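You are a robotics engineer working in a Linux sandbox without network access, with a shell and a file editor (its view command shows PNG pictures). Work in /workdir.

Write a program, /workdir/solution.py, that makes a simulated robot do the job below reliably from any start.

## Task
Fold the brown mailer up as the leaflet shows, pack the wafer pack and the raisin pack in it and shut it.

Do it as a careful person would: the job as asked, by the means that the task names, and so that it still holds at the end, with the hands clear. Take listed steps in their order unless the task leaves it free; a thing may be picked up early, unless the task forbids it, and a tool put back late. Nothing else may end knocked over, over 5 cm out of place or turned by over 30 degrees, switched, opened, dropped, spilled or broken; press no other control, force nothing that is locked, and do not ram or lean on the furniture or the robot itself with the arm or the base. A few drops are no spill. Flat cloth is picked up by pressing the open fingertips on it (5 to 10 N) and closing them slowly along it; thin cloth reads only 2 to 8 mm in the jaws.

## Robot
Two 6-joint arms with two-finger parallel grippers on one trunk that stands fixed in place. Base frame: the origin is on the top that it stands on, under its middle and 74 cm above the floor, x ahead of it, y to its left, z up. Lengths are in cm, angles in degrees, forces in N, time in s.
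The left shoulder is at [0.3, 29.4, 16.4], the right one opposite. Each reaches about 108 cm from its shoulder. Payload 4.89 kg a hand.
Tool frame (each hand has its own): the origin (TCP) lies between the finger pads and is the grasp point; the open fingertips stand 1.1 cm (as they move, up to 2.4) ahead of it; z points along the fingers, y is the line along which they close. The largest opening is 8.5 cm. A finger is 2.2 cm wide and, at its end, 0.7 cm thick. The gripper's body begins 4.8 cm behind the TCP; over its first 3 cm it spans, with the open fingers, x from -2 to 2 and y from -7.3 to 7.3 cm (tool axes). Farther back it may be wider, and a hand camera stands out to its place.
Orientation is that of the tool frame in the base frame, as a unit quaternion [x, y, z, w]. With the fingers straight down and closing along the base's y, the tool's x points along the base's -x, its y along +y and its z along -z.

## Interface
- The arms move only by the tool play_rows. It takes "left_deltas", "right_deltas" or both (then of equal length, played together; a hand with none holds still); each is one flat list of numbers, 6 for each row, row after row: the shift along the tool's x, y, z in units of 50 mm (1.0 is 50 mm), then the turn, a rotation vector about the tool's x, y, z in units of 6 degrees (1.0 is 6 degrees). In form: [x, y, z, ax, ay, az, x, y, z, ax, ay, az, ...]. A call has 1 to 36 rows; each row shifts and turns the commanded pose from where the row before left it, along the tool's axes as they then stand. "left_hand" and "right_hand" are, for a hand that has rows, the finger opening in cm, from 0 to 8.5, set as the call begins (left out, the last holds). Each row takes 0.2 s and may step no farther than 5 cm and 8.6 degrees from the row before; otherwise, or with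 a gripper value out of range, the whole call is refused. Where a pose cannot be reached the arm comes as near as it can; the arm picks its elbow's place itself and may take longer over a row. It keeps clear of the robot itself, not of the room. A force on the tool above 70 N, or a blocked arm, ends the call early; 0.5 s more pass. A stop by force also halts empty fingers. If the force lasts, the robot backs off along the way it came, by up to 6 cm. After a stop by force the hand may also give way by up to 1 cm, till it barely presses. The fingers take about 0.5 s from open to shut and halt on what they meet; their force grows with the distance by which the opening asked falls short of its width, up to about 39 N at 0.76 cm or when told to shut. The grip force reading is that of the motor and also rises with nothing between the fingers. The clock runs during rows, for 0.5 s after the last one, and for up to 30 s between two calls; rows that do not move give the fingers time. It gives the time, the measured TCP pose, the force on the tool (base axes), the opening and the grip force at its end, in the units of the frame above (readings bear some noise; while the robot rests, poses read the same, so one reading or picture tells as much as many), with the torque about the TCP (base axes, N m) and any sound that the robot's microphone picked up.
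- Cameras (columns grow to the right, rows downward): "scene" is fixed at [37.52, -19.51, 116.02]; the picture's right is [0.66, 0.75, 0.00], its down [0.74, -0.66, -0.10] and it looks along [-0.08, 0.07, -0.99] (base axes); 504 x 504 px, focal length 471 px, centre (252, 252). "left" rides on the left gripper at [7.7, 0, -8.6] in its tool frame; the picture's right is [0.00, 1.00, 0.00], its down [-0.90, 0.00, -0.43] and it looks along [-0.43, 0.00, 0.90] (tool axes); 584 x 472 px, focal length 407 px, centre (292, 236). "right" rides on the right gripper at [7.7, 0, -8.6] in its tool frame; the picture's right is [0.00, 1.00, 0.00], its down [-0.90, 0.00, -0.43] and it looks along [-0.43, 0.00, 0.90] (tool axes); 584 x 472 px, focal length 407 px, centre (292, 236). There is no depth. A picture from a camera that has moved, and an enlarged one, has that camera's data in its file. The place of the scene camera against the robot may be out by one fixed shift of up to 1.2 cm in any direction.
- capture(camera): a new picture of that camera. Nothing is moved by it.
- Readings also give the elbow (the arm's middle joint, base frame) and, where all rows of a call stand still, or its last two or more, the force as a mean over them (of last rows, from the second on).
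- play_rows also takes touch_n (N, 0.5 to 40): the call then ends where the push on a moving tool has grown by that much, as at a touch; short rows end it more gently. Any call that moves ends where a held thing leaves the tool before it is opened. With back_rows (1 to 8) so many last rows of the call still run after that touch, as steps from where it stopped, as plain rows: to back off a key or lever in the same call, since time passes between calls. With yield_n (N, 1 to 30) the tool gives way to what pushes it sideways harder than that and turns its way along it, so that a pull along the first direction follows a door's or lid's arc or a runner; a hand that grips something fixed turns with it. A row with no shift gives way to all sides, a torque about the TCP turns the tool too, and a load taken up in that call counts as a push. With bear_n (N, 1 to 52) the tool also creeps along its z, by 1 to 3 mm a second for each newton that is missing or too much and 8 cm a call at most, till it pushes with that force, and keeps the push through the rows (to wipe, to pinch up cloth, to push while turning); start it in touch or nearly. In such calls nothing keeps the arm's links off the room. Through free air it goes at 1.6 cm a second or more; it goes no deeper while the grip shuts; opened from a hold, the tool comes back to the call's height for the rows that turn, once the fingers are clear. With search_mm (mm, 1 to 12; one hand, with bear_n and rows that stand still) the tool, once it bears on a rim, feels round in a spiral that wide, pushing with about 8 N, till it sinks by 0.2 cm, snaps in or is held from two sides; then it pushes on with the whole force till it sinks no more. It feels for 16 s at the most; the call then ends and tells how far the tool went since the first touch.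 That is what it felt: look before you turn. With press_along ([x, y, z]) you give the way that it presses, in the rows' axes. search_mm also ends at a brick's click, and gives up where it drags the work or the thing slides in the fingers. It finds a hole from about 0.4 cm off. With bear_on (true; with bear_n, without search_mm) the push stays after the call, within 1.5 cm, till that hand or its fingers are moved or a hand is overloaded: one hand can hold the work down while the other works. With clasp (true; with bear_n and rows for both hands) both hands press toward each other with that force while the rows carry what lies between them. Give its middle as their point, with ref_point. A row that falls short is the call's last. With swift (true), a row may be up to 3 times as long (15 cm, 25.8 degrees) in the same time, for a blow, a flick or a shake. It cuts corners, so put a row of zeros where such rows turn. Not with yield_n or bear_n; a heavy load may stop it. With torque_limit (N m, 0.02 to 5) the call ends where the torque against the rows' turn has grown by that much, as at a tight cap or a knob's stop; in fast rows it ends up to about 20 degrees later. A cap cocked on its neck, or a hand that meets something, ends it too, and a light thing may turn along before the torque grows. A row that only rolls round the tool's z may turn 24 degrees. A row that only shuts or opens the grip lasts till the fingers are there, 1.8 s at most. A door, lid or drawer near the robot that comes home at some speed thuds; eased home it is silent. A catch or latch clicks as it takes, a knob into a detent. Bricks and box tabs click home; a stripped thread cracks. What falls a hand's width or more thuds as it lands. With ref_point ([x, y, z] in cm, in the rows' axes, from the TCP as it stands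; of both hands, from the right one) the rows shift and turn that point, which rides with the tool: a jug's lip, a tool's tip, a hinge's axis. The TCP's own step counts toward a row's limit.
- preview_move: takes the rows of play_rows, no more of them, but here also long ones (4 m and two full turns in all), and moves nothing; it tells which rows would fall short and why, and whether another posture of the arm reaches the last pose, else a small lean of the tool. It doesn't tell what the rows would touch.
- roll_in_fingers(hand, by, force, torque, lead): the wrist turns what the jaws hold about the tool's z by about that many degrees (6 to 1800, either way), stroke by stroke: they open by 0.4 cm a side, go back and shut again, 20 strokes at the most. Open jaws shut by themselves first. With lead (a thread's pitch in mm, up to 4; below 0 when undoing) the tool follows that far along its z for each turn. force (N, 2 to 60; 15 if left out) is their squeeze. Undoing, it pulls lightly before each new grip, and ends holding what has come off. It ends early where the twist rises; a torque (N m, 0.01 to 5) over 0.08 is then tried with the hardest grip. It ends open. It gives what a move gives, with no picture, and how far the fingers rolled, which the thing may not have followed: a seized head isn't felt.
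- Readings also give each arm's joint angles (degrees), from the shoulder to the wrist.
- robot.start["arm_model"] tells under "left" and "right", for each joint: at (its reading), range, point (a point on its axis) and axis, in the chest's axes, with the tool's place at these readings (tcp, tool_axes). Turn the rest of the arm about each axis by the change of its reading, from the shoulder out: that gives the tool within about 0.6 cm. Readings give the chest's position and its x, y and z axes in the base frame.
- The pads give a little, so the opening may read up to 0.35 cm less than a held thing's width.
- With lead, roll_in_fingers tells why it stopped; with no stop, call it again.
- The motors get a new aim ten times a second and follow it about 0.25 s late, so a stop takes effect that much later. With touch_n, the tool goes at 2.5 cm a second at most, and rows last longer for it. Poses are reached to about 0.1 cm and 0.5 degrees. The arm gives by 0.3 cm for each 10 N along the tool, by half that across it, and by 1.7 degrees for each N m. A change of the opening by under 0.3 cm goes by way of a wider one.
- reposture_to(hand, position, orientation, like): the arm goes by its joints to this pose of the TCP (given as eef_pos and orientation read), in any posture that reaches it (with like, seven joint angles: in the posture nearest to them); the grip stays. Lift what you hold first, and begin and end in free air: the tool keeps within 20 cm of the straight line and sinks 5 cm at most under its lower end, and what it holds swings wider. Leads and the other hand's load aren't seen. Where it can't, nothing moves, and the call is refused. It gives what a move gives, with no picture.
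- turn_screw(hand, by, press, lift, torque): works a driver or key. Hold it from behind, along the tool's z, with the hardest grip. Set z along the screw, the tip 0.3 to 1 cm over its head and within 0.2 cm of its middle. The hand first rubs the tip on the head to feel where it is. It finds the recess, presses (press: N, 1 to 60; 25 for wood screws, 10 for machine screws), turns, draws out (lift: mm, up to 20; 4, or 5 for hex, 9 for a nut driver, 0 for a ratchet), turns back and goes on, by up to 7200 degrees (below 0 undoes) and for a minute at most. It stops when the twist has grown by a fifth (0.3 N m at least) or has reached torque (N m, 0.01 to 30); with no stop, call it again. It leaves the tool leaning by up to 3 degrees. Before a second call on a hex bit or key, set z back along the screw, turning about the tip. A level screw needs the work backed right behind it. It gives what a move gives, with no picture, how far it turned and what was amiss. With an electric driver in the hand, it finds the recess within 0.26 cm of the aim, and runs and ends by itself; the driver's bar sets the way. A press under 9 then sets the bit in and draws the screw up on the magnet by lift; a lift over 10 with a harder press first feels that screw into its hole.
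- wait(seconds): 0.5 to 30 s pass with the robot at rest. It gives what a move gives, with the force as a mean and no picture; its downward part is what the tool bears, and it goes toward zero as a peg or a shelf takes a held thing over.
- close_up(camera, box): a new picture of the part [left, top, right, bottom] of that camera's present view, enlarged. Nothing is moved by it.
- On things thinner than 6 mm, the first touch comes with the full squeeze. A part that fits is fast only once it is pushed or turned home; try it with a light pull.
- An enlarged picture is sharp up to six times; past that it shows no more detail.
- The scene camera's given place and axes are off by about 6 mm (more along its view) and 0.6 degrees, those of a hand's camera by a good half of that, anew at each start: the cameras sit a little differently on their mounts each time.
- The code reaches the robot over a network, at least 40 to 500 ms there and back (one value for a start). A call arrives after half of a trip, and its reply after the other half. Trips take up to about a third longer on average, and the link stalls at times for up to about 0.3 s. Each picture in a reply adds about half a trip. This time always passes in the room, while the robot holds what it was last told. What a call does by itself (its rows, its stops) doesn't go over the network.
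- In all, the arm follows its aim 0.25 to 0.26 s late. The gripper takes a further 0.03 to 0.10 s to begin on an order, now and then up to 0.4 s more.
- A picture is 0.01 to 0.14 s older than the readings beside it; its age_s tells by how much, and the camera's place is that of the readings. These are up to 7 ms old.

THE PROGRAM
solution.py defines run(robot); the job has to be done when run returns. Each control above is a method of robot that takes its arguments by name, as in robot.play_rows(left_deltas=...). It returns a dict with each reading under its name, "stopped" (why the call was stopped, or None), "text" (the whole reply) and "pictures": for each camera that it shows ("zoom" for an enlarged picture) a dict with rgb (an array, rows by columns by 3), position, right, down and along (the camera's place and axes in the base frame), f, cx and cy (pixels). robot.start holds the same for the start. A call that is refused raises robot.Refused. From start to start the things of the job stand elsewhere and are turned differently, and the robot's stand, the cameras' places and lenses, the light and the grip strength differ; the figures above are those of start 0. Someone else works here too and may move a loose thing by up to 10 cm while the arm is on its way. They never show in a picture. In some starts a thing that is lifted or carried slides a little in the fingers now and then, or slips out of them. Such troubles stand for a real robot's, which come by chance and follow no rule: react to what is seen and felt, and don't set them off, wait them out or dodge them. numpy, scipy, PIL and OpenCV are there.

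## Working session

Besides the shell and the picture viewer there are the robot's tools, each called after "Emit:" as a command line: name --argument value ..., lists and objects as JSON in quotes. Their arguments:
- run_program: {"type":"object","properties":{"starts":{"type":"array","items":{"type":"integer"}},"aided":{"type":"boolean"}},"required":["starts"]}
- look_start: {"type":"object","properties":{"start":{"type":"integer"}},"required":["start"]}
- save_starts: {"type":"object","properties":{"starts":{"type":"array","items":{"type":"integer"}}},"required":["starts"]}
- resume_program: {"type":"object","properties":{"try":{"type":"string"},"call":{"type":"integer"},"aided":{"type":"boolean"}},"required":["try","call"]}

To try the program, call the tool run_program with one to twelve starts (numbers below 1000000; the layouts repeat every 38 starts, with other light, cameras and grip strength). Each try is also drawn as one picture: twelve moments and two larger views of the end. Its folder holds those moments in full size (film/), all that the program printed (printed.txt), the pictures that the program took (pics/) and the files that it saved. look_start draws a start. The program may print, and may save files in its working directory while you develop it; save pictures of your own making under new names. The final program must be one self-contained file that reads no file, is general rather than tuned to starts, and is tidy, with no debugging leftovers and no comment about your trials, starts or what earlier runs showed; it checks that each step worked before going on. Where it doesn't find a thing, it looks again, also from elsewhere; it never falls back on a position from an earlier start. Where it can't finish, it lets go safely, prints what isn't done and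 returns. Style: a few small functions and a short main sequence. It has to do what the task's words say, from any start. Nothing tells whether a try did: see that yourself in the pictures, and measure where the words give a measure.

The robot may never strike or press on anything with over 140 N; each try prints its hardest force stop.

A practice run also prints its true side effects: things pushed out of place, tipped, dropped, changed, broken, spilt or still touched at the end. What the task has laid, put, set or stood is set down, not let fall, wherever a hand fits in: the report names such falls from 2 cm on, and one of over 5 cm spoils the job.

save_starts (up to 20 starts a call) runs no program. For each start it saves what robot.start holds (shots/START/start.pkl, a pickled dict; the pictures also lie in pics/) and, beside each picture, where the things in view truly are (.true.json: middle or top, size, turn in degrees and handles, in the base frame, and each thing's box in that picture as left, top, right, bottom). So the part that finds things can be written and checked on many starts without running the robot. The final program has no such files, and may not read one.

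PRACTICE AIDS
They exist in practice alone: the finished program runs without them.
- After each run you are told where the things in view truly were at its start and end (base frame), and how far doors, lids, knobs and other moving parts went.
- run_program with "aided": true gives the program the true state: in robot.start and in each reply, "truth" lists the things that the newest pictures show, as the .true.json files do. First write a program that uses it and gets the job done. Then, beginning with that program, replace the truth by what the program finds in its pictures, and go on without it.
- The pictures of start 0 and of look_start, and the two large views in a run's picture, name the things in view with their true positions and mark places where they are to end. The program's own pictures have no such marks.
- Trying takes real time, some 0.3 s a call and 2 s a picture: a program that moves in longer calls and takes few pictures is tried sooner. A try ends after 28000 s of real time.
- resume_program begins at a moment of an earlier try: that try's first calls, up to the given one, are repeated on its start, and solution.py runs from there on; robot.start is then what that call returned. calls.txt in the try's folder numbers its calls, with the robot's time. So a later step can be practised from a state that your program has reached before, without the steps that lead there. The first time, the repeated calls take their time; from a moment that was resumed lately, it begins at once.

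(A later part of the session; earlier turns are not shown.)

```bash
cd /workdir && ls && wc -l dev/prog.py && tail -40 runs/079_start71/log.txt
```

```text
dev
pics
runs
shots
solution.py
start0
1200 dev/prog.py
115 raise_back_wall>back_off   r:7.7,-15.2,28.7 F-0,0,-0 o5.04 | bw=51 tf=5 
116 raise_back_wall>travel   r:-6.0,-13.9,26.0 F-0,-0,0 o0.0 | 
117 raise_back_wall>travel   r:-5.7,-14.0,11.5 F0,0,0 o0.0 | 
118 raise_back_wall   r:10.8,-13.2,7.0 F-1,1,0 o0.0 | bw=93 lid=4 
119 raise_back_wall>overbend   r:16.9,-12.9,6.0 F-8,4,7 o0.0 | bw=136 rbe=-3 lid=-13 tf=1 
120 raise_back_wall>overbend   r:17.8,-12.9,5.0 F-13,0,11 o0.0 | M(20.6,-17.8,0.2,92) bw=148 rbe=-33 lid=-33 
121 raise_back_wall>overbend   r:18.0,-12.9,4.8 F-14,-2,15 o0.0 | bw=151 rbe=-43 lid=-37 
122 raise_back_wall>overbend   r:18.1,-12.9,4.6 F-12,-4,17 o0.0 | rbe=-56 bw=154 lid=-42 lbe=-56 
123 raise_back_wall>overbend   r:18.2,-12.9,4.4 F-10,-2,16 o0.0 | rbe=-66 bw=158 lid=-47 lbe=-66 
124 raise_back_wall>overbend wait   | rbe=-68 lbe=-68 
125 raise_back_wall>overbend   r:12.4,-13.1,6.7 F0,1,0 o0.0 | bw=113 rbe=-35 lid=-19 
126 raise_back_wall   r:-3.8,-13.9,28.8 F0,1,0 o0.0 | bw=90 
127 hold>travel   l:20.1,-0.9,27.7 F0,-1,-1 o8.5 | 
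128 hold>travel   l:20.1,-0.8,2.2 F-0,-0,1 o8.5 | 
129 hold>press   l:20.0,-0.8,1.6 F-1,1,6 o8.57 | 
130 hold>press   l:20.0,-0.8,1.6 F-5,4,40 o8.57 | 
131 raise_front_wall>travel   r:32.9,-15.4,29.4 F0,0,0 o0.0 | lbe=-35 
132 raise_front_wall>travel   r:33.1,-15.2,5.1 F0,-0,-0 o0.0 | 
133 raise_front_wall>overbend   r:23.9,-15.5,6.1 F3,-0,0 o0.0 | fw=133 
134 raise_front_wall>overbend   r:23.2,-15.5,5.2 F4,2,16 o0.0 | fw=145 rfe=-15 lfe=-15 
135 raise_front_wall>overbend   r:23.1,-15.5,4.9 F2,4,22 o0.0 | fw=148 rfe=-26 lfe=-26 
136 raise_front_wall>overbend   r:23.0,-15.5,4.7 F2,-0,25 o0.0 | fw=152 rfe=-36 lfe=-36 
137 raise_front_wall>overbend   r:22.8,-15.5,4.4 F0,1,24 o0.0 | fw=155 rfe=-50 lfe=-50 
138 raise_front_wall>overbend wait   | fw=160 rfe=-71 lfe=-71 
139 raise_front_wall>overbend   r:29.3,-15.3,6.9 F-0,-1,0 o0.0 | fw=93 rfe=-34 lfe=-34 
140 raise_front_wall   r:29.2,-15.3,16.9 F-0,0,-0 o0.0 | 
141 rest>travel   l:29.9,24.8,27.8 F0,0,-1 o8.53 | 
142 rest>travel   l:30.1,25.1,27.9 F0,-0,-1 o8.53 | 
143 hold>travel   r:23.6,-24.9,29.2 F-0,1,0 o0.0 | M(23.4,-18.2,0.2,106) bw=93 
144 hold>travel   r:22.9,-25.1,29.2 F0,1,0 o0.0 | M(24.1,-18.3,0.2,110) 
145 hold>travel   r:22.9,-25.2,5.3 F0,-0,0 o0.0 | M(24.9,-18.9,0.2,102) bw=95 lid=-22 tf=3 !! stopped in row 7 (right hand): the force on the tool passed its limit at 70 N (the readings are from after the stop); the commanded pose is now the measured one
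146 back_off>grip   l:30.1,25.1,27.9 F0,1,0 o8.53 | 
147 let_go>back_off   l:30.0,25.1,33.0 F0,0,0 o8.53 | 
148 make_way>travel   l:34.0,35.9,36.0 F-0,-0,0 o8.53 | 
149 make_way>travel   l:34.0,36.0,35.9 F-0,-0,-0 o8.53 | 
150 back_off>grip   r:22.9,-25.2,5.3 F-1,0,-0 o2.0 | 
151 let_go>back_off   r:24.3,-27.4,9.6 F0,1,-0 o2.0 | M(25.2,-19.0,0.2,104) R(28.4,-45.4,0.9,56) 
152 make_way>travel   r:33.8,-35.9,35.7 F0,-0,-0 o2.0 | M(25.4,-19.0,0.2,104) R(28.4,-45.4,0.9,55) bw=91 
153 make_way>travel   r:34.0,-36.1,35.9 F1,-0,-0 o2.0 | 
154 make_way>travel   r:34.0,-36.0,36.0 F1,0,1 o2.0 | 
```

```bash
cd /workdir && sed -n 1,420p dev/prog.py
```

```text
"""Folds a roll-end mailer, puts the wafer pack and the raisin pack in it and shuts it.

Lengths are in cm, angles in degrees, and poses are 4x4 matrices. The mailer's frame lies on the
table under the middle of its floor, with X along the floor's long side and Y toward the lid.
Each step is written for a hand that works at +X; the other hand gets a mirrored frame.
"""
import contextlib
import itertools
import re

import cv2
import numpy as np
from scipy.spatial.transform import Rotation


class Failure(Exception):
    """A step did not work."""


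def check(ok, trouble):
    if not ok:
        raise Failure(trouble)


# ---------------------------------------------------------------- poses

inv = np.linalg.inv
FLIP_X, FLIP_Y = np.diag([-1.0, 1, 1, 1]), np.diag([1.0, -1, 1, 1])


def polar(angle):
    return np.array([np.cos(np.radians(angle)), np.sin(np.radians(angle))])


def move(x=0, y=0, z=0):
    return np.array([[1.0, 0, 0, x], [0, 1, 0, y], [0, 0, 1, z], [0, 0, 0, 1]])


def turn(i, j, angle):
    pose, (c, s) = np.eye(4), polar(angle)
    pose[i, i], pose[i, j], pose[j, i], pose[j, j] = c, -s, s, c
    return pose


def rx(angle):
    return turn(1, 2, angle)


def ry(angle):
    return turn(2, 0, angle)


def rz(angle):
    return turn(0, 1, angle)


def flat(x, y, yaw):
    return move(x, y) @ rz(yaw)


def unflat(pose):
    return np.array([pose[0, 3], pose[1, 3], np.degrees(np.arctan2(pose[1, 0], pose[0, 0]))])


def wrap(angle, period=360):
    return (angle + period / 2) % period - period / 2


def proper(pose):
    """The gripper is symmetric about its xz plane, so a mirrored pose has a real twin."""
    return pose @ FLIP_Y if np.linalg.det(pose) < 0 else pose


def raised(pose, height):
    return move(z=max(0, height - pose[2, 3])) @ pose


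def step(a, b):
    """Shift and rotation vector from a to b, in a's axes."""
    change = inv(a) @ b
    return change[:3, 3], Rotation.from_matrix(change[:3, :3]).as_rotvec(degrees=True)


def between(a, b, share):
    shift, spin = step(a, b)
    change = move(*shift * share)
    change[:3, :3] = Rotation.from_rotvec(spin * share, degrees=True).as_matrix()
    return a @ change


def line(start, goals, cm, deg):
    """The poses from start through the goals, in steps of at most that size."""
    path = [start]
    for goal in map(proper, goals):
        last = path[-1]
        shift, spin = step(last, goal)
        count = max(1, int(np.ceil(max(np.linalg.norm(shift) / cm, np.linalg.norm(spin) / deg))))
        path += [between(last, goal, (k + 1) / count) for k in range(count)]
    return path[1:]


def slide(*places, count=6):
    """Frames on the table through places given as (x, y, yaw)."""
    places = np.c_[np.array(places)[:, :2], np.unwrap([place[2] for place in places], period=360)]
    return [flat(*p) for a, b in zip(places, places[1:]) for p in np.linspace(a, b, count + 1)[1:]]


def down(camera, toward=0, lean=0):
    """Fingers down, the camera at one azimuth and the wrist leaning toward another."""
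    return rz(toward) @ ry(lean) @ rz(camera - toward) @ rx(180)


def tips(point, attitude, opening=0, finger=0):
    """The pose that puts one fingertip (finger = 1 or -1), or the middle between both, at a point."""
    ahead = 5.7 * np.sqrt(1 - (opening / 11.4 - 0.106) ** 2) - 3.29
    return move(*point) @ attitude @ move(0, -finger * opening / 2, -ahead)


# ---------------------------------------------------------------- the arms

BASE = np.array([6, 42, 16.4])
FLANGE = rz(180) @ rx(-90)
LIMITS = np.array([[-168, -93, 4, -64, -168, -173], [168, 110, 162, 271, 168, 173]])
CAPSULES = [  # link, from, to, radius
    (0, (0, 0, -14), (0, 0, 2), 6), (1, (0, 10, 0), (0, -2, 0), 6), (1, (0, 0, 0), (0, 0, 40), 5),
    (2, (0, -14, 0), (0, -2, 0), 5.5), (2, (0, 0, 1), (0, 0, 39), 3.8), (3, (0, 2, 0), (0, -12, 0), 4),
    (3, (-1, -12.7, 0), (11, -12.7, 0), 4), (5, (0, 0, -26.2), (0, 0, -14.2), 4),
    (5, (0, 0, -14), (0, 0, -8), 3.75), (5, (0, -4.3, -6.3), (0, 4.3, -6.3), 2.2),
    (5, (8, 0, -9.6), (8, 0, -9.7), 2), (5, (0, 0, -5), (0, 0, 0), 2), (5, (-3.7, 0, -9.6), (-3.6, 0, -9.6), 1)]
BALLS = np.array([(link, radius, *p, 1) for link, a, b, radius in CAPSULES
                  for p in np.linspace(a, b, int(np.linalg.norm(np.subtract(a, b)) / 2) + 2)])
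LINK = BALLS[:, 0].astype(int)
ASIDE = np.array([move(*place) @ down(90) for place in ((34, 36, 36), (38, 30, 58), (34, 48, 58), (25, 53, 58), (30, 18, 58), (18, 12, 62))])
LOW, HIGH = 14, 29  # the tool travels over the flat blank, or over the raised lid
POST = np.array([(0, 0, z, 5 if z <= 10 else 2) for z in range(0, 100, 2)], float)


def links(q):
    """The frames of the left arm's links; the right arm is its mirror image."""
    joints = [move(*BASE) @ rz(-q[0]), move(y=-13.8) @ ry(q[1]), move(0, 13.1, 42.5) @ ry(q[2]),
              move(z=39.2) @ ry(-q[3]), move(10, -12.7) @ rx(q[4]), move(y=-24.2) @ ry(q[5]) @ FLANGE]
    return np.array(list(itertools.accumulate(joints, np.matmul)))


def solve(pose):
    """The left arm's joint angles for a pose, elbow up, or None."""
    wrist = pose[:3, 3] - 24.2 * pose[:3, 2] - BASE
    radius = np.sqrt(max(wrist[0] ** 2 + wrist[1] ** 2 - 13.4 ** 2, 0))
    pan = wrap(np.degrees(np.arctan2(-13.4, radius) - np.arctan2(wrist[1], wrist[0])))
    tool = rz(pan) @ pose
    bend = np.degrees(np.arccos(np.clip(-tool[1, 2], -1, 1)))
    pitch = np.degrees(np.arctan2(-tool[0, 2], -tool[2, 2]))
    roll = rx(-bend) @ ry(-pitch) @ tool @ FLANGE.T
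    u, v = np.array([radius, wrist[2]]) - 10 * polar(-pitch)
    cosine = (u * u + v * v - 42.5 ** 2 - 39.2 ** 2) / (2 * 42.5 * 39.2)
    if radius == 0 or abs(cosine) > 1:
        return None
    elbow = np.degrees(np.arccos(cosine))
    shoulder = np.degrees(np.arctan2(u, v) - np.arctan2(39.2 * polar(elbow)[1], 42.5 + 39.2 * cosine))
    return np.array([pan, shoulder, elbow, (shoulder + elbow - pitch + 76) % 360 - 76, bend,
                     np.degrees(np.arctan2(roll[0, 2], roll[0, 0]))])


def gap(a, b):
    """The least distance between two sets of balls."""
    return (np.linalg.norm(a[:, None, :3] - b[None, :, :3], axis=2) - a[:, None, 3] - b[None, :, 3]).min(initial=99)


class Cell:
    """The robot, its last readings and what its arms have to keep clear of."""

    def __init__(self, robot):
        self.robot, self.reading = robot, robot.start
        self.hands = Hand(self, "left", np.eye(4)), Hand(self, "right", FLIP_Y)
        self.hands[0].other, self.hands[1].other = self.hands[::-1]
        self.leaflet_feet = [34.5, -6.5]
        self.walls = np.array([[-28, -62], [60.5, 62]])
        self.box = np.empty((0, 4))
        self.height = LOW

    def wait(self, seconds):
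        self.reading = self.robot.wait(seconds=seconds)

    def look(self, camera):
        """A new picture, sorted into colours, with the arms blanked out."""
        picture = dict(self.robot.capture(camera=camera)["pictures"][camera])
        arms = [hand.balls(hand.joints)[(LINK < 5) | (hand.name != camera)] for hand in self.hands]
        return sort_colours(picture, np.vstack(arms))


class Hand:
    def __init__(self, cell, name, side):
        self.cell, self.name, self.side, self.other = cell, name, side, None
        self.aim, self.clicks = self.pose, 0

    @property
    def pose(self):
        pose = move(*self.cell.reading[self.name + "_eef_pos"])
        pose[:3, :3] = Rotation.from_quat(self.cell.reading[self.name + "_orientation"]).as_matrix()
        return pose

    @property
    def force(self):
        return np.array(self.cell.reading[self.name + "_contact_force"])

    @property
    def opening(self):
        return self.cell.reading[self.name + "_opening"]

    @property
    def joints(self):
        return self.solve(self.pose)

    def facing(self, mailer):
        """The mailer's frame with +X toward this hand."""
        return mailer if mailer[1, 0] * self.side[1, 1] > 0 else mailer @ FLIP_X

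    def mirror(self, place):
        """A place of the mailer that suits the left hand, as it suits this one."""
        return place if self.name == "left" else (place[0], -place[1], 180 - place[2])

    def solve(self, pose):
        return solve(proper(self.side @ pose))

    def balls(self, q):
        centres = np.einsum("nij,nj->ni", self.side @ links(q)[LINK], BALLS[:, 2:])
        return np.c_[centres[:, :3], BALLS[:, 1]]

    def clearances(self, pose, other):
        """The spare room to the joint limits, the arm itself, the post, the other arm, leaflet, walls, table and box."""
        q = self.solve(pose)
        if q is None:
            return np.full(9, -99.0)
        arm = self.balls(q)
        x, y, z, radius = arm[LINK > 1].T
        flat_place = np.c_[x, y]
        slopes = [(0.5 * z - np.sign(foot) * (x - foot)) / 1.12 for foot in self.cell.leaflet_feet]
        leaflet = np.max([np.min(slopes, axis=0), z - 27, abs(y) - np.where(x > 20, 44, 34)], axis=0)
        return np.array([min((q - LIMITS[0]).min(), (LIMITS[1] - q).min()), gap(arm[LINK >= 3], arm[LINK <= 1]) - 4.2,
                         gap(arm, POST) - 2, gap(arm, other) - 4.5, (leaflet - radius).min() + 0.5,
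                         (np.minimum(flat_place - self.cell.walls[0], self.cell.walls[1] - flat_place).min(axis=1) - radius).min(),
                         (arm[LINK == 3] @ (0, 0, 1, -1)).min() - 3,
                         gap(arm[LINK < 5], self.cell.box) - 1, gap(arm[LINK == 5], self.cell.box) - 2])

    def room(self, path, other=None, hopeless=-9):
        """The least clearance along a path, with the other hand at a given pose or where it is. The tool may be in the box."""
        q, least = self.other.joints if other is None else self.other.solve(other), 2
        if q is None:
            return -99
        arm = self.other.balls(q)
        for pose in path[::-1]:
            least = min(least, self.clearances(pose, arm)[:-1].min())
            if least <= hopeless:
                return least
        return least if np.all(np.abs(np.diff([self.solve(pose)[5] for pose in path])) < 170) else -99

    def route(self, start, goal, height):
        """A clear path by the joints that keeps the tool at or above a height. Detours grow from both ends till they meet."""
        def poses(a, b, spacing):
            return (raised(proper(self.side @ links(q)[-1]), height)
                    for q in np.linspace(a, b, int(np.abs(a - b).max() / spacing) + 2))

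        def clear(a, b):
            return all((self.clearances(pose, other) >= need).all() for pose in poses(b, a, 4))
        other, random = self.other.balls(self.other.joints), np.random.default_rng(0)
        check(self.room([goal]) > -3 and self.solve(start) is not None, f"a pose is out of the {self.name} arm's reach")
        need = np.min([np.full(9, 0.5), self.clearances(start, other), self.clearances(goal, other)], axis=0) - 0.3
        trees = [[self.solve(start)]], [[self.solve(goal)]]
        for attempt in range(1500):
            own, others = trees[attempt % 2], trees[1 - attempt % 2]
            branch = own[random.integers(len(own)) * (attempt > 60)]
            branch = branch + [branch[-1] + random.normal(size=6) * (15, 15, 15, 15, 6, 6) * (attempt > 0)]
            if clear(*branch[-2:]):
                own.append(branch)
                rest = min(others, key=lambda other: np.abs(other[-1] - branch[-1]).max() + 15 * len(other))
                if clear(branch[-1], rest[-1]):
                    postures = (branch + rest[::-1])[::-1 if attempt % 2 else 1]
                    return thinned([pose for a, b in zip(postures, postures[1:]) for pose in poses(a, b, 2)])
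        raise Failure(f"no clear way for the {self.name} arm")

    def play(self, path, opening=None, **options):
        """Plays one row for each pose and returns the last reply."""
        if opening is not None:
            options[self.name + "_hand"] = float(opening)
        while path:
            path = line(self.aim, path, 4.9, 8.5)
            poses = [self.aim] + path[:36]
            rows = np.ravel([np.r_[shift / 5, spin / 6] for shift, spin in map(step, poses, poses[1:])])
            reply = self.cell.reading = self.cell.robot.play_rows(**{self.name + "_deltas": rows.tolist()}, **options)
            text, self.aim, path = reply["text"], poses[-1], path[36:]
            self.clicks += text.count("click")
            if reply["stopped"] and "as much as was asked" in text:
                way = self.aim[:3, 3] - poses[0][:3, 3]
                self.aim = between(poses[0], self.aim, (self.pose - poses[0])[:3, 3] @ way / (way @ way))
                break
            if reply["stopped"] or "bear_n" in options or "out of reach" in text:
                self.aim = self.pose
            check("out of reach" not in text, f"the {self.name} arm fell short of a pose")
            if reply["stopped"]:
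                check("left the tool" in text, f"the {self.name} arm was stopped: {reply['stopped']}")
                path = poses[int(re.search(r"stopped in row (\d+)", text)[1]):] + path
        return reply

    def go(self, *goals, cm=4, deg=7, still=0, **options):
        return self.play(line(self.aim, goals, cm, deg) + [goals[-1]] * still, **options)

    def grip(self, opening):
        return self.play([self.aim] * 3, opening)

    def back_off(self, opening, distance=7):
        """Opens the jaws and draws them back along the fingers."""
        self.grip(opening)
        self.go(self.pose @ move(z=-distance))

    def travel(self, goal, opening=None, height=None):
        """Up, across by the joints and down to the goal."""
        height = height or self.cell.height
        start, end = raised(self.aim, height), raised(proper(goal), height)
        self.play([start] + self.route(start, end, height) + [end], opening)
        self.aim = self.pose
        self.go(goal)

    def rest(self):
        self.travel(self.side @ move(30, 25, 28) @ down(90))

    def make_way(self, other_path=()):
        """Goes high and aside, to where the other hand has most room for that path."""
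        poses = [(self.side @ pose,) for pose in ASIDE]
        pose, = best(poses, lambda pose: min(self.room([pose]), self.other.room(other_path, pose)), "the arms are in each other's way")
        if np.abs(self.aim - proper(pose)).max() > 0.5:
            self.travel(pose)

    def press(self, newtons):
        """Presses down and keeps the push while the other hand works."""
        self.go(move(z=-0.7) @ self.aim, cm=0.12)
        self.play([self.aim] * 5, bear_n=newtons, bear_on=True, press_along=(-self.aim[2, :3]).tolist())
        check(self.force[2] > newtons / 2, "nothing lay under the holding hand")

    def holding(self, mailer):
        """A function that gives the mailer's frame as this hand gives way with it."""
        start = self.pose
        return lambda: move(*(self.pose - start)[:2, 3]) @ mailer


def thinned(path):
    """Drops the poses that a row of full length can step over."""
    kept = path[:1]
    for pose, following in zip(path[1:], path[2:]):
        shift, spin = step(kept[-1], following)
        if np.linalg.norm(shift) > 4.9 or np.linalg.norm(spin) > 8.5:
            kept.append(pose)
    return kept[1:] + path[-1:]


def best(options, room, trouble, enough=2):
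    """The first option with enough room, or else the one with the most."""
    scored = []
    for option in options:
        scored.append((room(*option), option))
        if scored[-1][0] >= enough:
            break
    score, option = max(scored, key=lambda pair: pair[0])
    check(score > -0.5 or not trouble, trouble)
    return option


# ---------------------------------------------------------------- seeing

HALF_BLANK = [(9, -11.87), (11.7, -11.5), (14.05, -10.05), (14.05, -5.85), (15.63, -5.78), (16.3, -5.35), (22.5, -5.1),
              (22.5, 5.1), (16.3, 5.35), (15.63, 5.78), (14.1, 5.85), (14.1, 10.05), (11.7, 11.5), (8.22, 12),
              (9.5, 12.55), (10.9, 13.4), (12.3, 14.8), (13.65, 16.7), (13.65, 20.2), (8.45, 22.2), (7.95, 22.89),
              (7.95, 27), (6.4, 28.55)]
BLANK = np.array([(x, y, 0.25) for x, y in HALF_BLANK + [(-x, y) for x, y in HALF_BLANK[::-1]]])
PACKS = {"wafer": (11.5, 4.0), "raisin": (6.2, 4.2)}


def placed(pose, points):
    return points @ pose[:3, :3].T + pose[:3, 3]


def project(picture, points):
    rays = points - picture["position"]
    scale = picture["f"] / np.maximum(rays @ picture["along"], 1)
    return np.stack([picture["cx"] - 0.5 + scale * (rays @ picture["right"]),
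                     picture["cy"] - 0.5 + scale * (rays @ picture["down"])], axis=-1)


def unproject(picture, rows, columns, z):
    rays = (picture["along"] * picture["f"] + np.outer(columns + 0.5 - picture["cx"], picture["right"])
            + np.outer(rows + 0.5 - picture["cy"], picture["down"]))
    return (picture["position"] + rays * (z - picture["position"][2]) / rays[:, 2:])[:, :2]


def sort_colours(picture, arms):
    """Adds a mask for each pack, and a map with 1 on card, -1 on the bare table and 0 where neither shows."""
    logs = np.log(cv2.GaussianBlur(picture["rgb"].astype(np.float32), (0, 0), 0.7) + 8)
    palest = logs.min(axis=2) >= np.percentile(logs.min(axis=2), 80)
    r, g, b = np.moveaxis(logs - np.median(logs[palest], axis=0), 2, 0)
    free = np.ones(r.shape, np.uint8)
    for *centre, radius in arms:
        depth = (centre - picture["position"]) @ picture["along"]
        if depth > radius:
            at = project(picture, np.array(centre)).astype(int).tolist()
            cv2.circle(free, at, int(picture["f"] * (radius + 1) / depth), 0, -1)
    card = (r - b > 0.19) & (r - g > 0.2 * (r - b)) & (r - g < 0.65 * (r - b)) & (g > -1.6)
    table = (abs(r - b) <= 0.19) & (abs(r - g) < 0.15) & (g > -0.9)
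    return dict(picture, card=(card.astype(np.float32) - table) * free,
                wafer=(r - g > 0.45) & (r - b > 0.4) & (r - g > 0.72 * (r - b)) & (r > -1.8),
                raisin=(r - g > 0.2) & (b - g > 0.3) & (b > -1.8))


def match(picture, shape, x, y, yaw, free):
    """The share of card less the share of bare table under a shape's outline, and their sum in pixels."""
    mask = np.zeros(picture["card"].shape, np.uint8)
    for panel in shape(free):
        corners = project(picture, placed(flat(x, y, yaw), panel))
        cv2.fillPoly(mask, [np.round(corners * 16).astype(np.int32)], 1, shift=4)
    under = picture["card"][mask > 0]
    return under.sum() / max(np.abs(under).sum(), 1), under.sum()
```

```bash
cd /workdir && sed -n 420,820p dev/prog.py
```

```text
def climb(score, start, steps):
    """Pattern search for the highest score."""
    point, top = np.array(start, float), score(*start)
    for size in (1, 0.4, 0.15, 0.06):
        for _ in range(12):
            tried = [point + size * np.multiply(signs, steps) for signs in itertools.product((0, 1, -1), repeat=len(steps))
                     if 0 < np.count_nonzero(signs) < 3]
            value, near = max(((score(*p), p) for p in tried), key=lambda pair: pair[0])
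            if value <= top:
                break
            point, top = near, value
    return point


def search_blank(pictures):
    """The blank's rough place, as (x, y, yaw), anywhere on the table."""
    grid = np.stack(np.meshgrid(np.arange(-50.0, 80), np.arange(-80.0, 80), [0.25]), axis=-1)[:, :, 0]
    ground = np.clip(sum(cv2.remap(p["card"], project(p, grid).astype(np.float32), None, cv2.INTER_NEAREST)
                         for p in pictures), -1, 1)
    found = []
    for yaw in range(-180, 180, 4):
        shape = cv2.fillPoly(np.zeros((61, 61), np.float32), [np.round(placed(rz(yaw), BLANK)[:, :2] + 30).astype(np.int32)], 1)
        _, score, _, (x, y) = cv2.minMaxLoc(cv2.matchTemplate(ground, shape, cv2.TM_CCORR))
        found.append((score, (x - 20, y - 50, yaw)))
    return max(found)[1]


def view(hand, x, y, cameras, height=33):
    """A picture of that spot of the table from the hand's camera, or None where the arm can't get there."""
    poses = [(move(x, y) @ down(camera, toward, lean) @ move(7, 0, -height),)
             for toward, lean in ((0, 0), (0, 15), (-90, 20), (90, 20), (0, 30), (-45, 35), (45, 35)) for camera in cameras]
    try:
        hand.travel(*best(poses, lambda pose: hand.room([pose]), "no view"), 8.5)
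    except Failure:
        return None
    return hand.cell.look(hand.name)


def blank_shape(front=0, flap=0):
    """The blank with front wall and tuck flap at these angles. Its free parameter is its height, for the camera's errors."""
    y = BLANK[:, 1]
    panels = [BLANK[(y >= -5.85) & (y <= 22.89)], placed(move(y=-5.65) @ rx(-front) @ move(y=5.65), BLANK[y <= -5.85]),
              placed(move(y=22.89) @ rx(flap) @ move(y=-22.89), BLANK[y >= 22.89])]
    return lambda z: [panel + (0, 0, z) for panel in panels]


def box_shape(slope):
    """The folded box. Its free parameter is by how much its lid stands higher than that, in units of 8 degrees."""
    foot = np.array([(9.45, -5.8, 0), (9.45, 5.8, 0), (-9.45, 5.8, 0), (-9.45, -5.8, 0)])
    rim = foot * (1, 1.11, 1) + (0, 0, 6.4)
    body = [rim] + [np.array([foot[i - 1], foot[i], rim[i], rim[i - 1]]) for i in range(4)]
    plate = np.array([(8.3, 0, 0), (8.3, 1, 0), (-8.3, 1, 0), (-8.3, 0, 0)])
    wing = np.array([(8.3, y - 11.93, x - 8.3) for x, y in HALF_BLANK[13:20]])
    top = [plate * (1, 10.96, 1), wing, wing * (-1, 1, 1), placed(move(y=10.96) @ rx(65), plate * (0.9, 5.66, 1))]
    return lambda more: body + [placed(lid(np.eye(4), max(slope + 8 * more, 0)), panel)
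                                for panel in top[:1 if slope + 8 * more < 20 else 4]]


def fit(picture, shape, place):
    """The x, y, yaw and free parameter near a place at which the shape covers most card."""
    return climb(lambda *p: match(picture, shape, *p)[1], (*place, 0)[:4], (1, 1, 2, 1))


def measure(hand, place, shapes):
    """The best fitting shape's index and fit from two opposite views, in which the camera's own errors cancel, or None."""
    hand.other.make_way()
    pictures = []
    for camera in np.array([90, -90]) * hand.side[1, 1]:
        pictures.append(view(hand, *(flat(*place) @ move(y=5))[:2, 3], [camera]))
        if not pictures[-1]:
            return None
    fits = np.array([[fit(picture, shape, place) for picture in pictures] for shape in shapes])
    scores = np.array([[match(picture, shape, *p) for picture, p in zip(pictures, pair)] for shape, pair in zip(shapes, fits)])
    index = scores[:, :, 1].sum(axis=1).argmax()
    if scores[index, :, 0].min() > 0.92 and np.ptp(fits[index, :, :3], axis=0).max() < 2.5:
        return index, fits[index].mean(axis=0)
    return None


def find_blank(cell, shape, place=None):
    """The blank's frame, looked for first where it is expected."""
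    for attempt in range(5):
        if place is None:
            for hand in cell.hands:
                hand.rest()
            pictures = [cell.look(camera) for camera in ("scene", "left", "right")]
            pictures.append(attempt and view(cell.hands[attempt % 2], 18, 0, (90, -90), 45))
            place = search_blank([picture for picture in pictures if picture])
        found, place = measure(cell.hands[(attempt + int(place[1] > 0)) % 2], place, [shape]), None
        if found:
            return flat(*found[1][:3])
    raise Failure("the blank was not found")


def find_box(hand, mailer, slopes):
    """The box's frame, which stays as given unless it is seen to be off, and its lid's slope, which is near one of these."""
    place = unflat(mailer)
    for attempt in range(3):
        found = measure(hand.other if attempt == 1 else hand, place, [box_shape(slope) for slope in slopes])
        if found:
            index, (*place, more) = found
            moved = (abs(place - unflat(mailer)) > (0.6, 0.6, 3)).any()
            return flat(*place) if moved else mailer, slopes[index] + 8 * more
        hand.make_way()
        place = fit(hand.cell.look("scene"), box_shape(slopes[0]), place)[:3]
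    raise Failure("the box was not found")


def spot_pack(picture, name, z=0.9):
    """The pack's frame in a picture and whether all of it shows, or None."""
    rows, columns = np.nonzero(cv2.morphologyEx(picture[name].astype(np.uint8), cv2.MORPH_OPEN, np.ones((2, 2)), anchor=(0, 0)))
    points = unproject(picture, rows - 0.5, columns - 0.5, z)
    points = points[(abs(points - (20, 0)) < (45, 80)).all(axis=1)]
    if len(points) < 12:
        return None
    points = points[np.linalg.norm(points - np.median(points, axis=0), axis=1) < PACKS[name][0] * 0.8]
    if len(points) < 12:
        return None
    centre, size, yaw = cv2.minAreaRect(points.astype(np.float32))
    excess = np.sort(size)[::-1] - PACKS[name]
    return flat(*centre, yaw + 90 * (size[0] < size[1])), bool((excess > -0.5).all() and (excess < 1.8).all())


def find_pack(cell, name):
    """The pack's frame; the hands' cameras look wherever the scene camera's picture is not enough."""
    seen = spot_pack(cell.look("scene"), name)
    spots = [(x, y * sign) for x, y in ((14, 28), (22, 46), (24, 0), (0, 24)) for sign in (1, -1)]
    for attempt in range(12):
        if seen and seen[1]:
            return seen[0]
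        x, y = seen[0][:2, 3] if seen else spots[attempt % len(spots)]
        hand = cell.hands[(attempt // 2 + (y < 0)) % 2 if seen else int(y < 0)]
        hand.other.make_way()
        picture = view(hand, x, y, np.roll([-90, 180, 90], attempt if seen else 0) * hand.side[1, 1])
        seen = spot_pack(picture, name) if picture else seen
    raise Failure(f"the {name} pack was not found")


# ---------------------------------------------------------------- moving the packs

def grasps(name, boxed):
    """Tool poses in the pack's frame, each with the width between the jaws. Those for the box are square and lean less."""
    length, width = PACKS[name]
    sides = [(0, width), (180, width)] * (name == "wafer" or not boxed) + [(90, length), (-90, length)] * (name == "raisin")
    leans = (0, 15, 30, -15, 42, 55) if not boxed else (0, 15, 30, -12) if name == "wafer" else (0, 8, -8)
    skews = [(0, 0)] if boxed else itertools.product((0, 20, -20, 38, -38), (0, 3.5, -3.5) if name == "wafer" else (0,))
    for (twist, along), lean, (camera, span) in itertools.product(skews, leans, sides):
        yield tips((along, 0, 0.45 + 1.1 * abs(polar(lean)[1])), down(camera + twist, camera + twist + 180, lean), span), span


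def plan_carry(cell, name, pack, goals, boxed):
    """A hand, its grasp, the jaws' span and the pack's frames on the way to one of the goals, or None.

    A goal is the pack's final yaw and the places that it passes.
    """
    x, y, yaw = unflat(pack)
    ways = [[move(z=3) @ frame for frame in slide((x, y, yaw), *[(*place, yaw + spin) for place in places], count=5)]
            for final, *places in goals for spin in sorted((final - yaw) % 180 - np.array([0, 180]), key=abs)]
    for need, (grasp, span), hand in itertools.product((0.7, -0.5), grasps(name, boxed), cell.hands[::1 if y > 0 else -1]):
        start = [raised(pack @ grasp @ move(z=-11), LOW), pack @ grasp]
        asides = [pose for pose in hand.other.side @ ASIDE if hand.room(start, pose, need) > need]
        for way, aside in itertools.product(ways, asides):
            if hand.room(start + [frame @ grasp for frame in way] + [move(z=-3) @ way[-1] @ grasp], aside, need) > need:
                return hand, grasp, span, way
    return None


def pick(name, pack, hand, grasp, span, way):
    """Looks at the pack from close by and takes it. Returns whether it is held, and its frame where that is known."""
    hand.other.make_way([pack @ grasp @ move(z=-11), pack @ grasp] + [frame @ grasp for frame in way])
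    hand.travel(pack @ grasp @ move(z=-11), 8.5)
    seen = spot_pack(hand.cell.look(hand.name), name)
    if not seen or not seen[1]:
        hand.make_way()
        return False, None
    x, y, spin = unflat(seen[0]) - unflat(pack)
    pack = flat(*unflat(pack) + (x, y, wrap(spin, 180)))
    if np.hypot(x, y) > 3.5 or abs(wrap(spin, 180)) > 12 or hand.room([pack @ grasp]) < -0.8:
        return False, pack
    hand.go(pack @ grasp @ move(z=-3))
    if not hand.go(pack @ grasp, cm=0.5, touch_n=5)["stopped"]:
        hand.grip(span - 0.7)
        if hand.opening > span - 0.5:
            return True, None
    hand.back_off(8.5, 11)
    return False, pack


def carry(hand, span, poses, goal):
    """Lifts the pack, moves it through the poses and sets it down at the goal, unless it is lost on the way."""
    hand.go(move(z=3) @ hand.aim, *poses, cm=3, deg=6)
    if hand.opening > span - 0.5:
        hand.go(move(z=1) @ goal, cm=2)
        hand.go(move(z=-0.4) @ goal, cm=0.25, touch_n=3)
    return hand.opening > span - 0.5


def lay(hand, grasp, span, way):
    """Sets the held pack on the table at the end of its way."""
    kept = carry(hand, span, [frame @ grasp for frame in way], move(z=-3) @ way[-1] @ grasp)
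    hand.back_off(8.5)
    hand.make_way()
    return kept


def move_pack(cell, name, goals, deliver=lay):
    """Takes the pack to one of goals(side); where no one grasp will do, it is first laid in the open. Returns the hand."""
    pack = None
    for _ in range(9):
        pack = find_pack(cell, name) if pack is None else pack
        side = np.sign(pack[1, 3])
        cell.walls[:, 1] = min(cell.walls[0, 1], pack[1, 3] - 8), max(cell.walls[1, 1], pack[1, 3] + 8)
        direct = plan_carry(cell, name, pack, goals(side), deliver is not lay)
        plan = direct or plan_carry(cell, name, pack, [(unflat(pack)[2] + spin, (27, 27 * side)) for spin in (0, 45, -45, 90)], False)
        check(plan, f"there is no way to take the {name} pack")
        held, pack = pick(name, pack, *plan)
        if held and (deliver if direct else lay)(*plan) and direct:
            return plan[0]
    raise Failure(f"the {name} pack could not be moved")


def park(cell, name):
    """Sets the pack down beside the working area, if it can be, turned so that it is easily taken again."""
    easy = 90 * (name == "raisin")
    move_pack(cell, name, lambda side: [(easy + spin, *[(27, 30 * side)] * via, (28, 45.5 * side))
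                                        for spin in (0, 30, -30, 60, -60, 90) for via in (0, 1)])


def in_the_way(name, pack, frames):
    """Whether the blank, at any of these frames, comes near the pack."""
    length, width = PACKS[name]
    rim = placed(pack, np.array([(x * length, y * width, 0) for x in np.linspace(-0.5, 0.5, 5) for y in (-0.5, 0.5)]))
    outline = BLANK[:, :2].astype(np.float32)
    return any(cv2.pointPolygonTest(outline, point, True) > -3
               for frame in frames for point in placed(inv(frame), rim)[:, :2].tolist())


# ---------------------------------------------------------------- lifting flaps

HINGE = np.array([0, 0.2])


class Flap:
    """A flat panel beyond a crease. The crease's frame has its x along the panel; camera is 1 or -1."""

    def __init__(self, crease, length, camera):
        self.crease, self.length, self.camera = crease, length, camera

    def at(self, point, lean=6, opening=5, tip=1):
        """Jaws across the crease, with the outer fingertip (1), the inner one (-1) or their middle (0) at (x, z)."""
        return self.crease @ tips((point[0], 0, point[1]), down(90 * self.camera, 0, lean), opening, tip * self.camera)

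    def under(self, angle, hinge=HINGE):
        """The outer pad under the panel's edge, with the panel at that angle."""
        return self.at(hinge + 0.15 * polar(angle - 90) + self.length * polar(angle) - 2.2 * polar(max(angle, 85)), 5)

    def pinch(self, angle=90):
        return self.at(HINGE + (self.length - 2.6) * polar(angle), 90 - angle, 0.3, 0)


def land(hand, flap, height):
    """Sets the outer fingertip on the table just beyond the flap's edge and returns its (x, z)."""
    x = flap.length + 0.5
    hand.travel(flap.at((x, 1.2)), 5, height)
    for _ in range(6):
        hand.go(flap.at((x, 0.7)))
        if not hand.go(flap.at((x, -0.3)), cm=0.12, touch_n=3)["stopped"]:
            return x, 0.02
        z = (hand.pose - flap.at((x, 0)))[2, 3]
        if z < 0.18:
            return x, z
        hand.go(flap.at((x, 0.7)))
        x += 0.4
    raise Failure("no edge was felt")


def bear_on_edge(hand, flap, x, least, z, opening):
    """Slides the fingertip in along the table until it bears on the edge. Returns its x, and the edge's if it was met."""
    hand.go(flap.at((x, z - 0.12), opening=opening), cm=0.3)
    x, z, stiffness = x - 0.85, z - 0.12, 21
    for _ in range(8):
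        hand.go(flap.at((x, z), opening=opening), cm=0.25, still=2)
        push, _, load = hand.force @ flap.crease[:3, :3]
        if push > 14.5:
            return x, x + push / stiffness
        if x <= least:
            break
        x, z = max(least, x - min(0.5, (17 - push) / stiffness)), z - 0.03 * max(0, 3 - load)
    return x, None


def scoop(hand, flap, height=LOW):
    """Lifts the flap by a pad pressed against its edge, and gets the pad under it. Moves the crease to where it is felt.

    A flap that slips off stays partly raised, so further passes take it with wider jaws.
    """
    beyond, table = land(hand, flap, height)
    least, felt = beyond - 3, False
    for opening in 5, 7, 7, 7, 7:
        def arc(angle, radius):
            return flap.at((0, table + 0.12) + radius * polar(angle) + 0.12 * polar(angle - 90), opening=opening)
        if opening > 5:
            hand.go(flap.at((beyond, 3), opening=opening), flap.at((beyond, 0.5), opening=opening), cm=1, opening=opening)
        x, edge = bear_on_edge(hand, flap, beyond, least, table, opening)
        if edge and not felt:
            flap.crease = flap.crease @ move(edge - flap.length)
            x, beyond, felt = x + flap.length - edge, flap.length + 0.6, True
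        least = x - 0.3 if felt else least
        hand.play([arc(a, x + np.interp(a, (0, 10, 30, 68), (0, -0.12, -0.12, 0.22))) for a in (*range(2, 20, 3), *range(20, 69, 6))])
        lifted = np.linalg.norm(hand.force) > 3
        hand.go(*[arc(a, flap.length + out) for a, out in ((66, 0.8), (45, 1.3), (20, 1.1))], cm=1.5)
        if lifted:
            return hand.go(flap.under(25), cm=1.5, opening=5)
    raise Failure("a flap could not be lifted")


def take(hand, flap):
    """Raises the flap on the pad under it and pinches it upright."""
    hand.go(*[flap.under(angle) for angle in (37, 50, 62, 74, 85, 62)], flap.pinch(), cm=1.3)
    hand.grip(0)
    check(hand.opening > 0.1, "the jaws missed a flap")


def hold_pose(x, y, camera, lean):
    """Both open fingertips on the flat card."""
    return tips((x, y, 0.3 + 1.1 * polar(lean)[1]), down(camera, camera, lean), 8.5)


def hold(hand, mailer, pose, opening=8.5):
    hand.travel(move(z=0.5) @ mailer @ pose, opening)
    hand.press(40)
    return hand.holding(mailer)


# ---------------------------------------------------------------- bringing the blank to its place

# The mailer's places, as they suit the left hand: for the walls and the first side, the second side, the wings and the packing.
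# The first set is for a table with the leaflet behind the post, the second for one with the leaflet ahead of it.
STATIONS = [[(27, 16, 84), (27, -16, 89), (27, -7, 50), (25, -4, 115)],
            [(21.3, 17.5, 88), (21.5, -16, 89), (19, -7, 45), (21.5, -4, 115)]]
HALF_TURN = [(8, 1, -50), (9.5, -6, 0), (13, 1, 45), (19, 15, 88)]


def plan_drag(hand, mailer, places):
    """How this hand can pinch the blank and drag it through the places while the other one holds it at first.

    Gives the holding pose, the flap, and the poses of the drag.
    """
    other, facing = hand.other, hand.facing(mailer)
    if mailer[0, 1] > 0:
        holds = [hold_pose(x, y, camera, lean) for y in (15, 10, 4) for x in (0, -5) for camera in (-90, 180) for lean in (20, 35)]
        flaps = [Flap(facing @ flat(x, 22.89, 90), 5.66, camera) for x in (0, -3, 3) for camera in (1, -1)]
    else:
        holds = [hold_pose(x, y, 180, lean) for y in (2, -0.4, 5.5) for x in (-1, -4, -7) for lean in (20, 32)]
        flaps = [Flap(facing @ flat(x, -5.65, -90), 6.22, 1) for x in (3, 6)]
    frames = [mailer] + slide(unflat(mailer), *places)

    def spare(path):
        return hand.room(path + [raised(path[-1], LOW)], other.side @ ASIDE[0])
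    paths = {flap: best([([frame @ inv(mailer) @ flap.pinch(angle) for frame in frames],) for angle in (54, 72, 90)],
                        spare, None, 0.8)[0] for flap in flaps}
    dragging = {flap: spare(path) for flap, path in paths.items()}

    def room(pose, flap):
        leaving = [between(raised(proper(pose), LOW), proper(other.side @ ASIDE[0]), share) for share in (0.2, 0.4, 0.6)]
        return min(dragging[flap], other.room([pose], hand.side @ ASIDE[0]), other.room(leaving, paths[flap][0]) + 2,
                   hand.room([flap.at((flap.length + 0.5, 0)), flap.pinch(), paths[flap][0]], pose))
    in_line = sorted(itertools.product(facing @ holds, flaps), key=lambda pair: abs((inv(pair[1].crease) @ pair[0])[1, 3]) // 5)
    pose, flap = best(in_line, room, None, 0.8)
    return (hand, pose, flap, paths[flap]) if room(pose, flap) > -0.5 else None


def nudge(cell, mailer):
    """Draws the blank toward the middle of the table with two fingertips."""
    x, y, _ = unflat(mailer @ move(y=14 if mailer[0, 1] > 0 else -2))
    way = np.array([(18 if mailer[0, 1] > 0 else 26) - x, np.clip(y, -12, 12) - y])
    poses = [mailer @ hold_pose(*spot, camera, lean) for spot in ((0, 14), (0, 0), (14, 0), (-14, 0))
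             for lean in (0, 20) for camera in (0, 180, -90, 90)]
    hand, pose = best(itertools.product(cell.hands, poses), lambda hand, pose: hand.room(
        [pose, move(*1.5 * way) @ pose], hand.other.side @ ASIDE[0]), "the blank is out of reach")
    hand.other.make_way([pose, move(*1.5 * way) @ pose])
    hand.travel(move(z=0.5) @ pose, 8.5)
    hand.press(15)
    hand.go(move(*1.5 * way) @ hand.aim, cm=1)


def drag_blank(cell, shape, mailer, ways, packs):
    """Clears the packs away, pinches the blank by one end and drags it along that hand's way. Returns its last place."""
    for attempt in range(5):
        mailer = find_blank(cell, shape, unflat(mailer)) if attempt else mailer
        before = fit(cell.look("scene"), shape, unflat(mailer))
        hands = cell.hands[::1 if mailer[1, 3] > (0 if mailer[0, 1] > 0 else -99) else -1]
        plan = next(filter(None, (plan_drag(hand, mailer, ways[hand]) for hand in hands)), None)
        swept = [mailer, flat(25, -6, 90), flat(25, 6, 90), *slide(unflat(mailer), *ways[plan[0] if plan else hands[0]])]
        for name in [name for name in packs if in_the_way(name, packs[name], swept)]:
            park(cell, name)
            del packs[name]
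        if not plan:
            nudge(cell, mailer)
```

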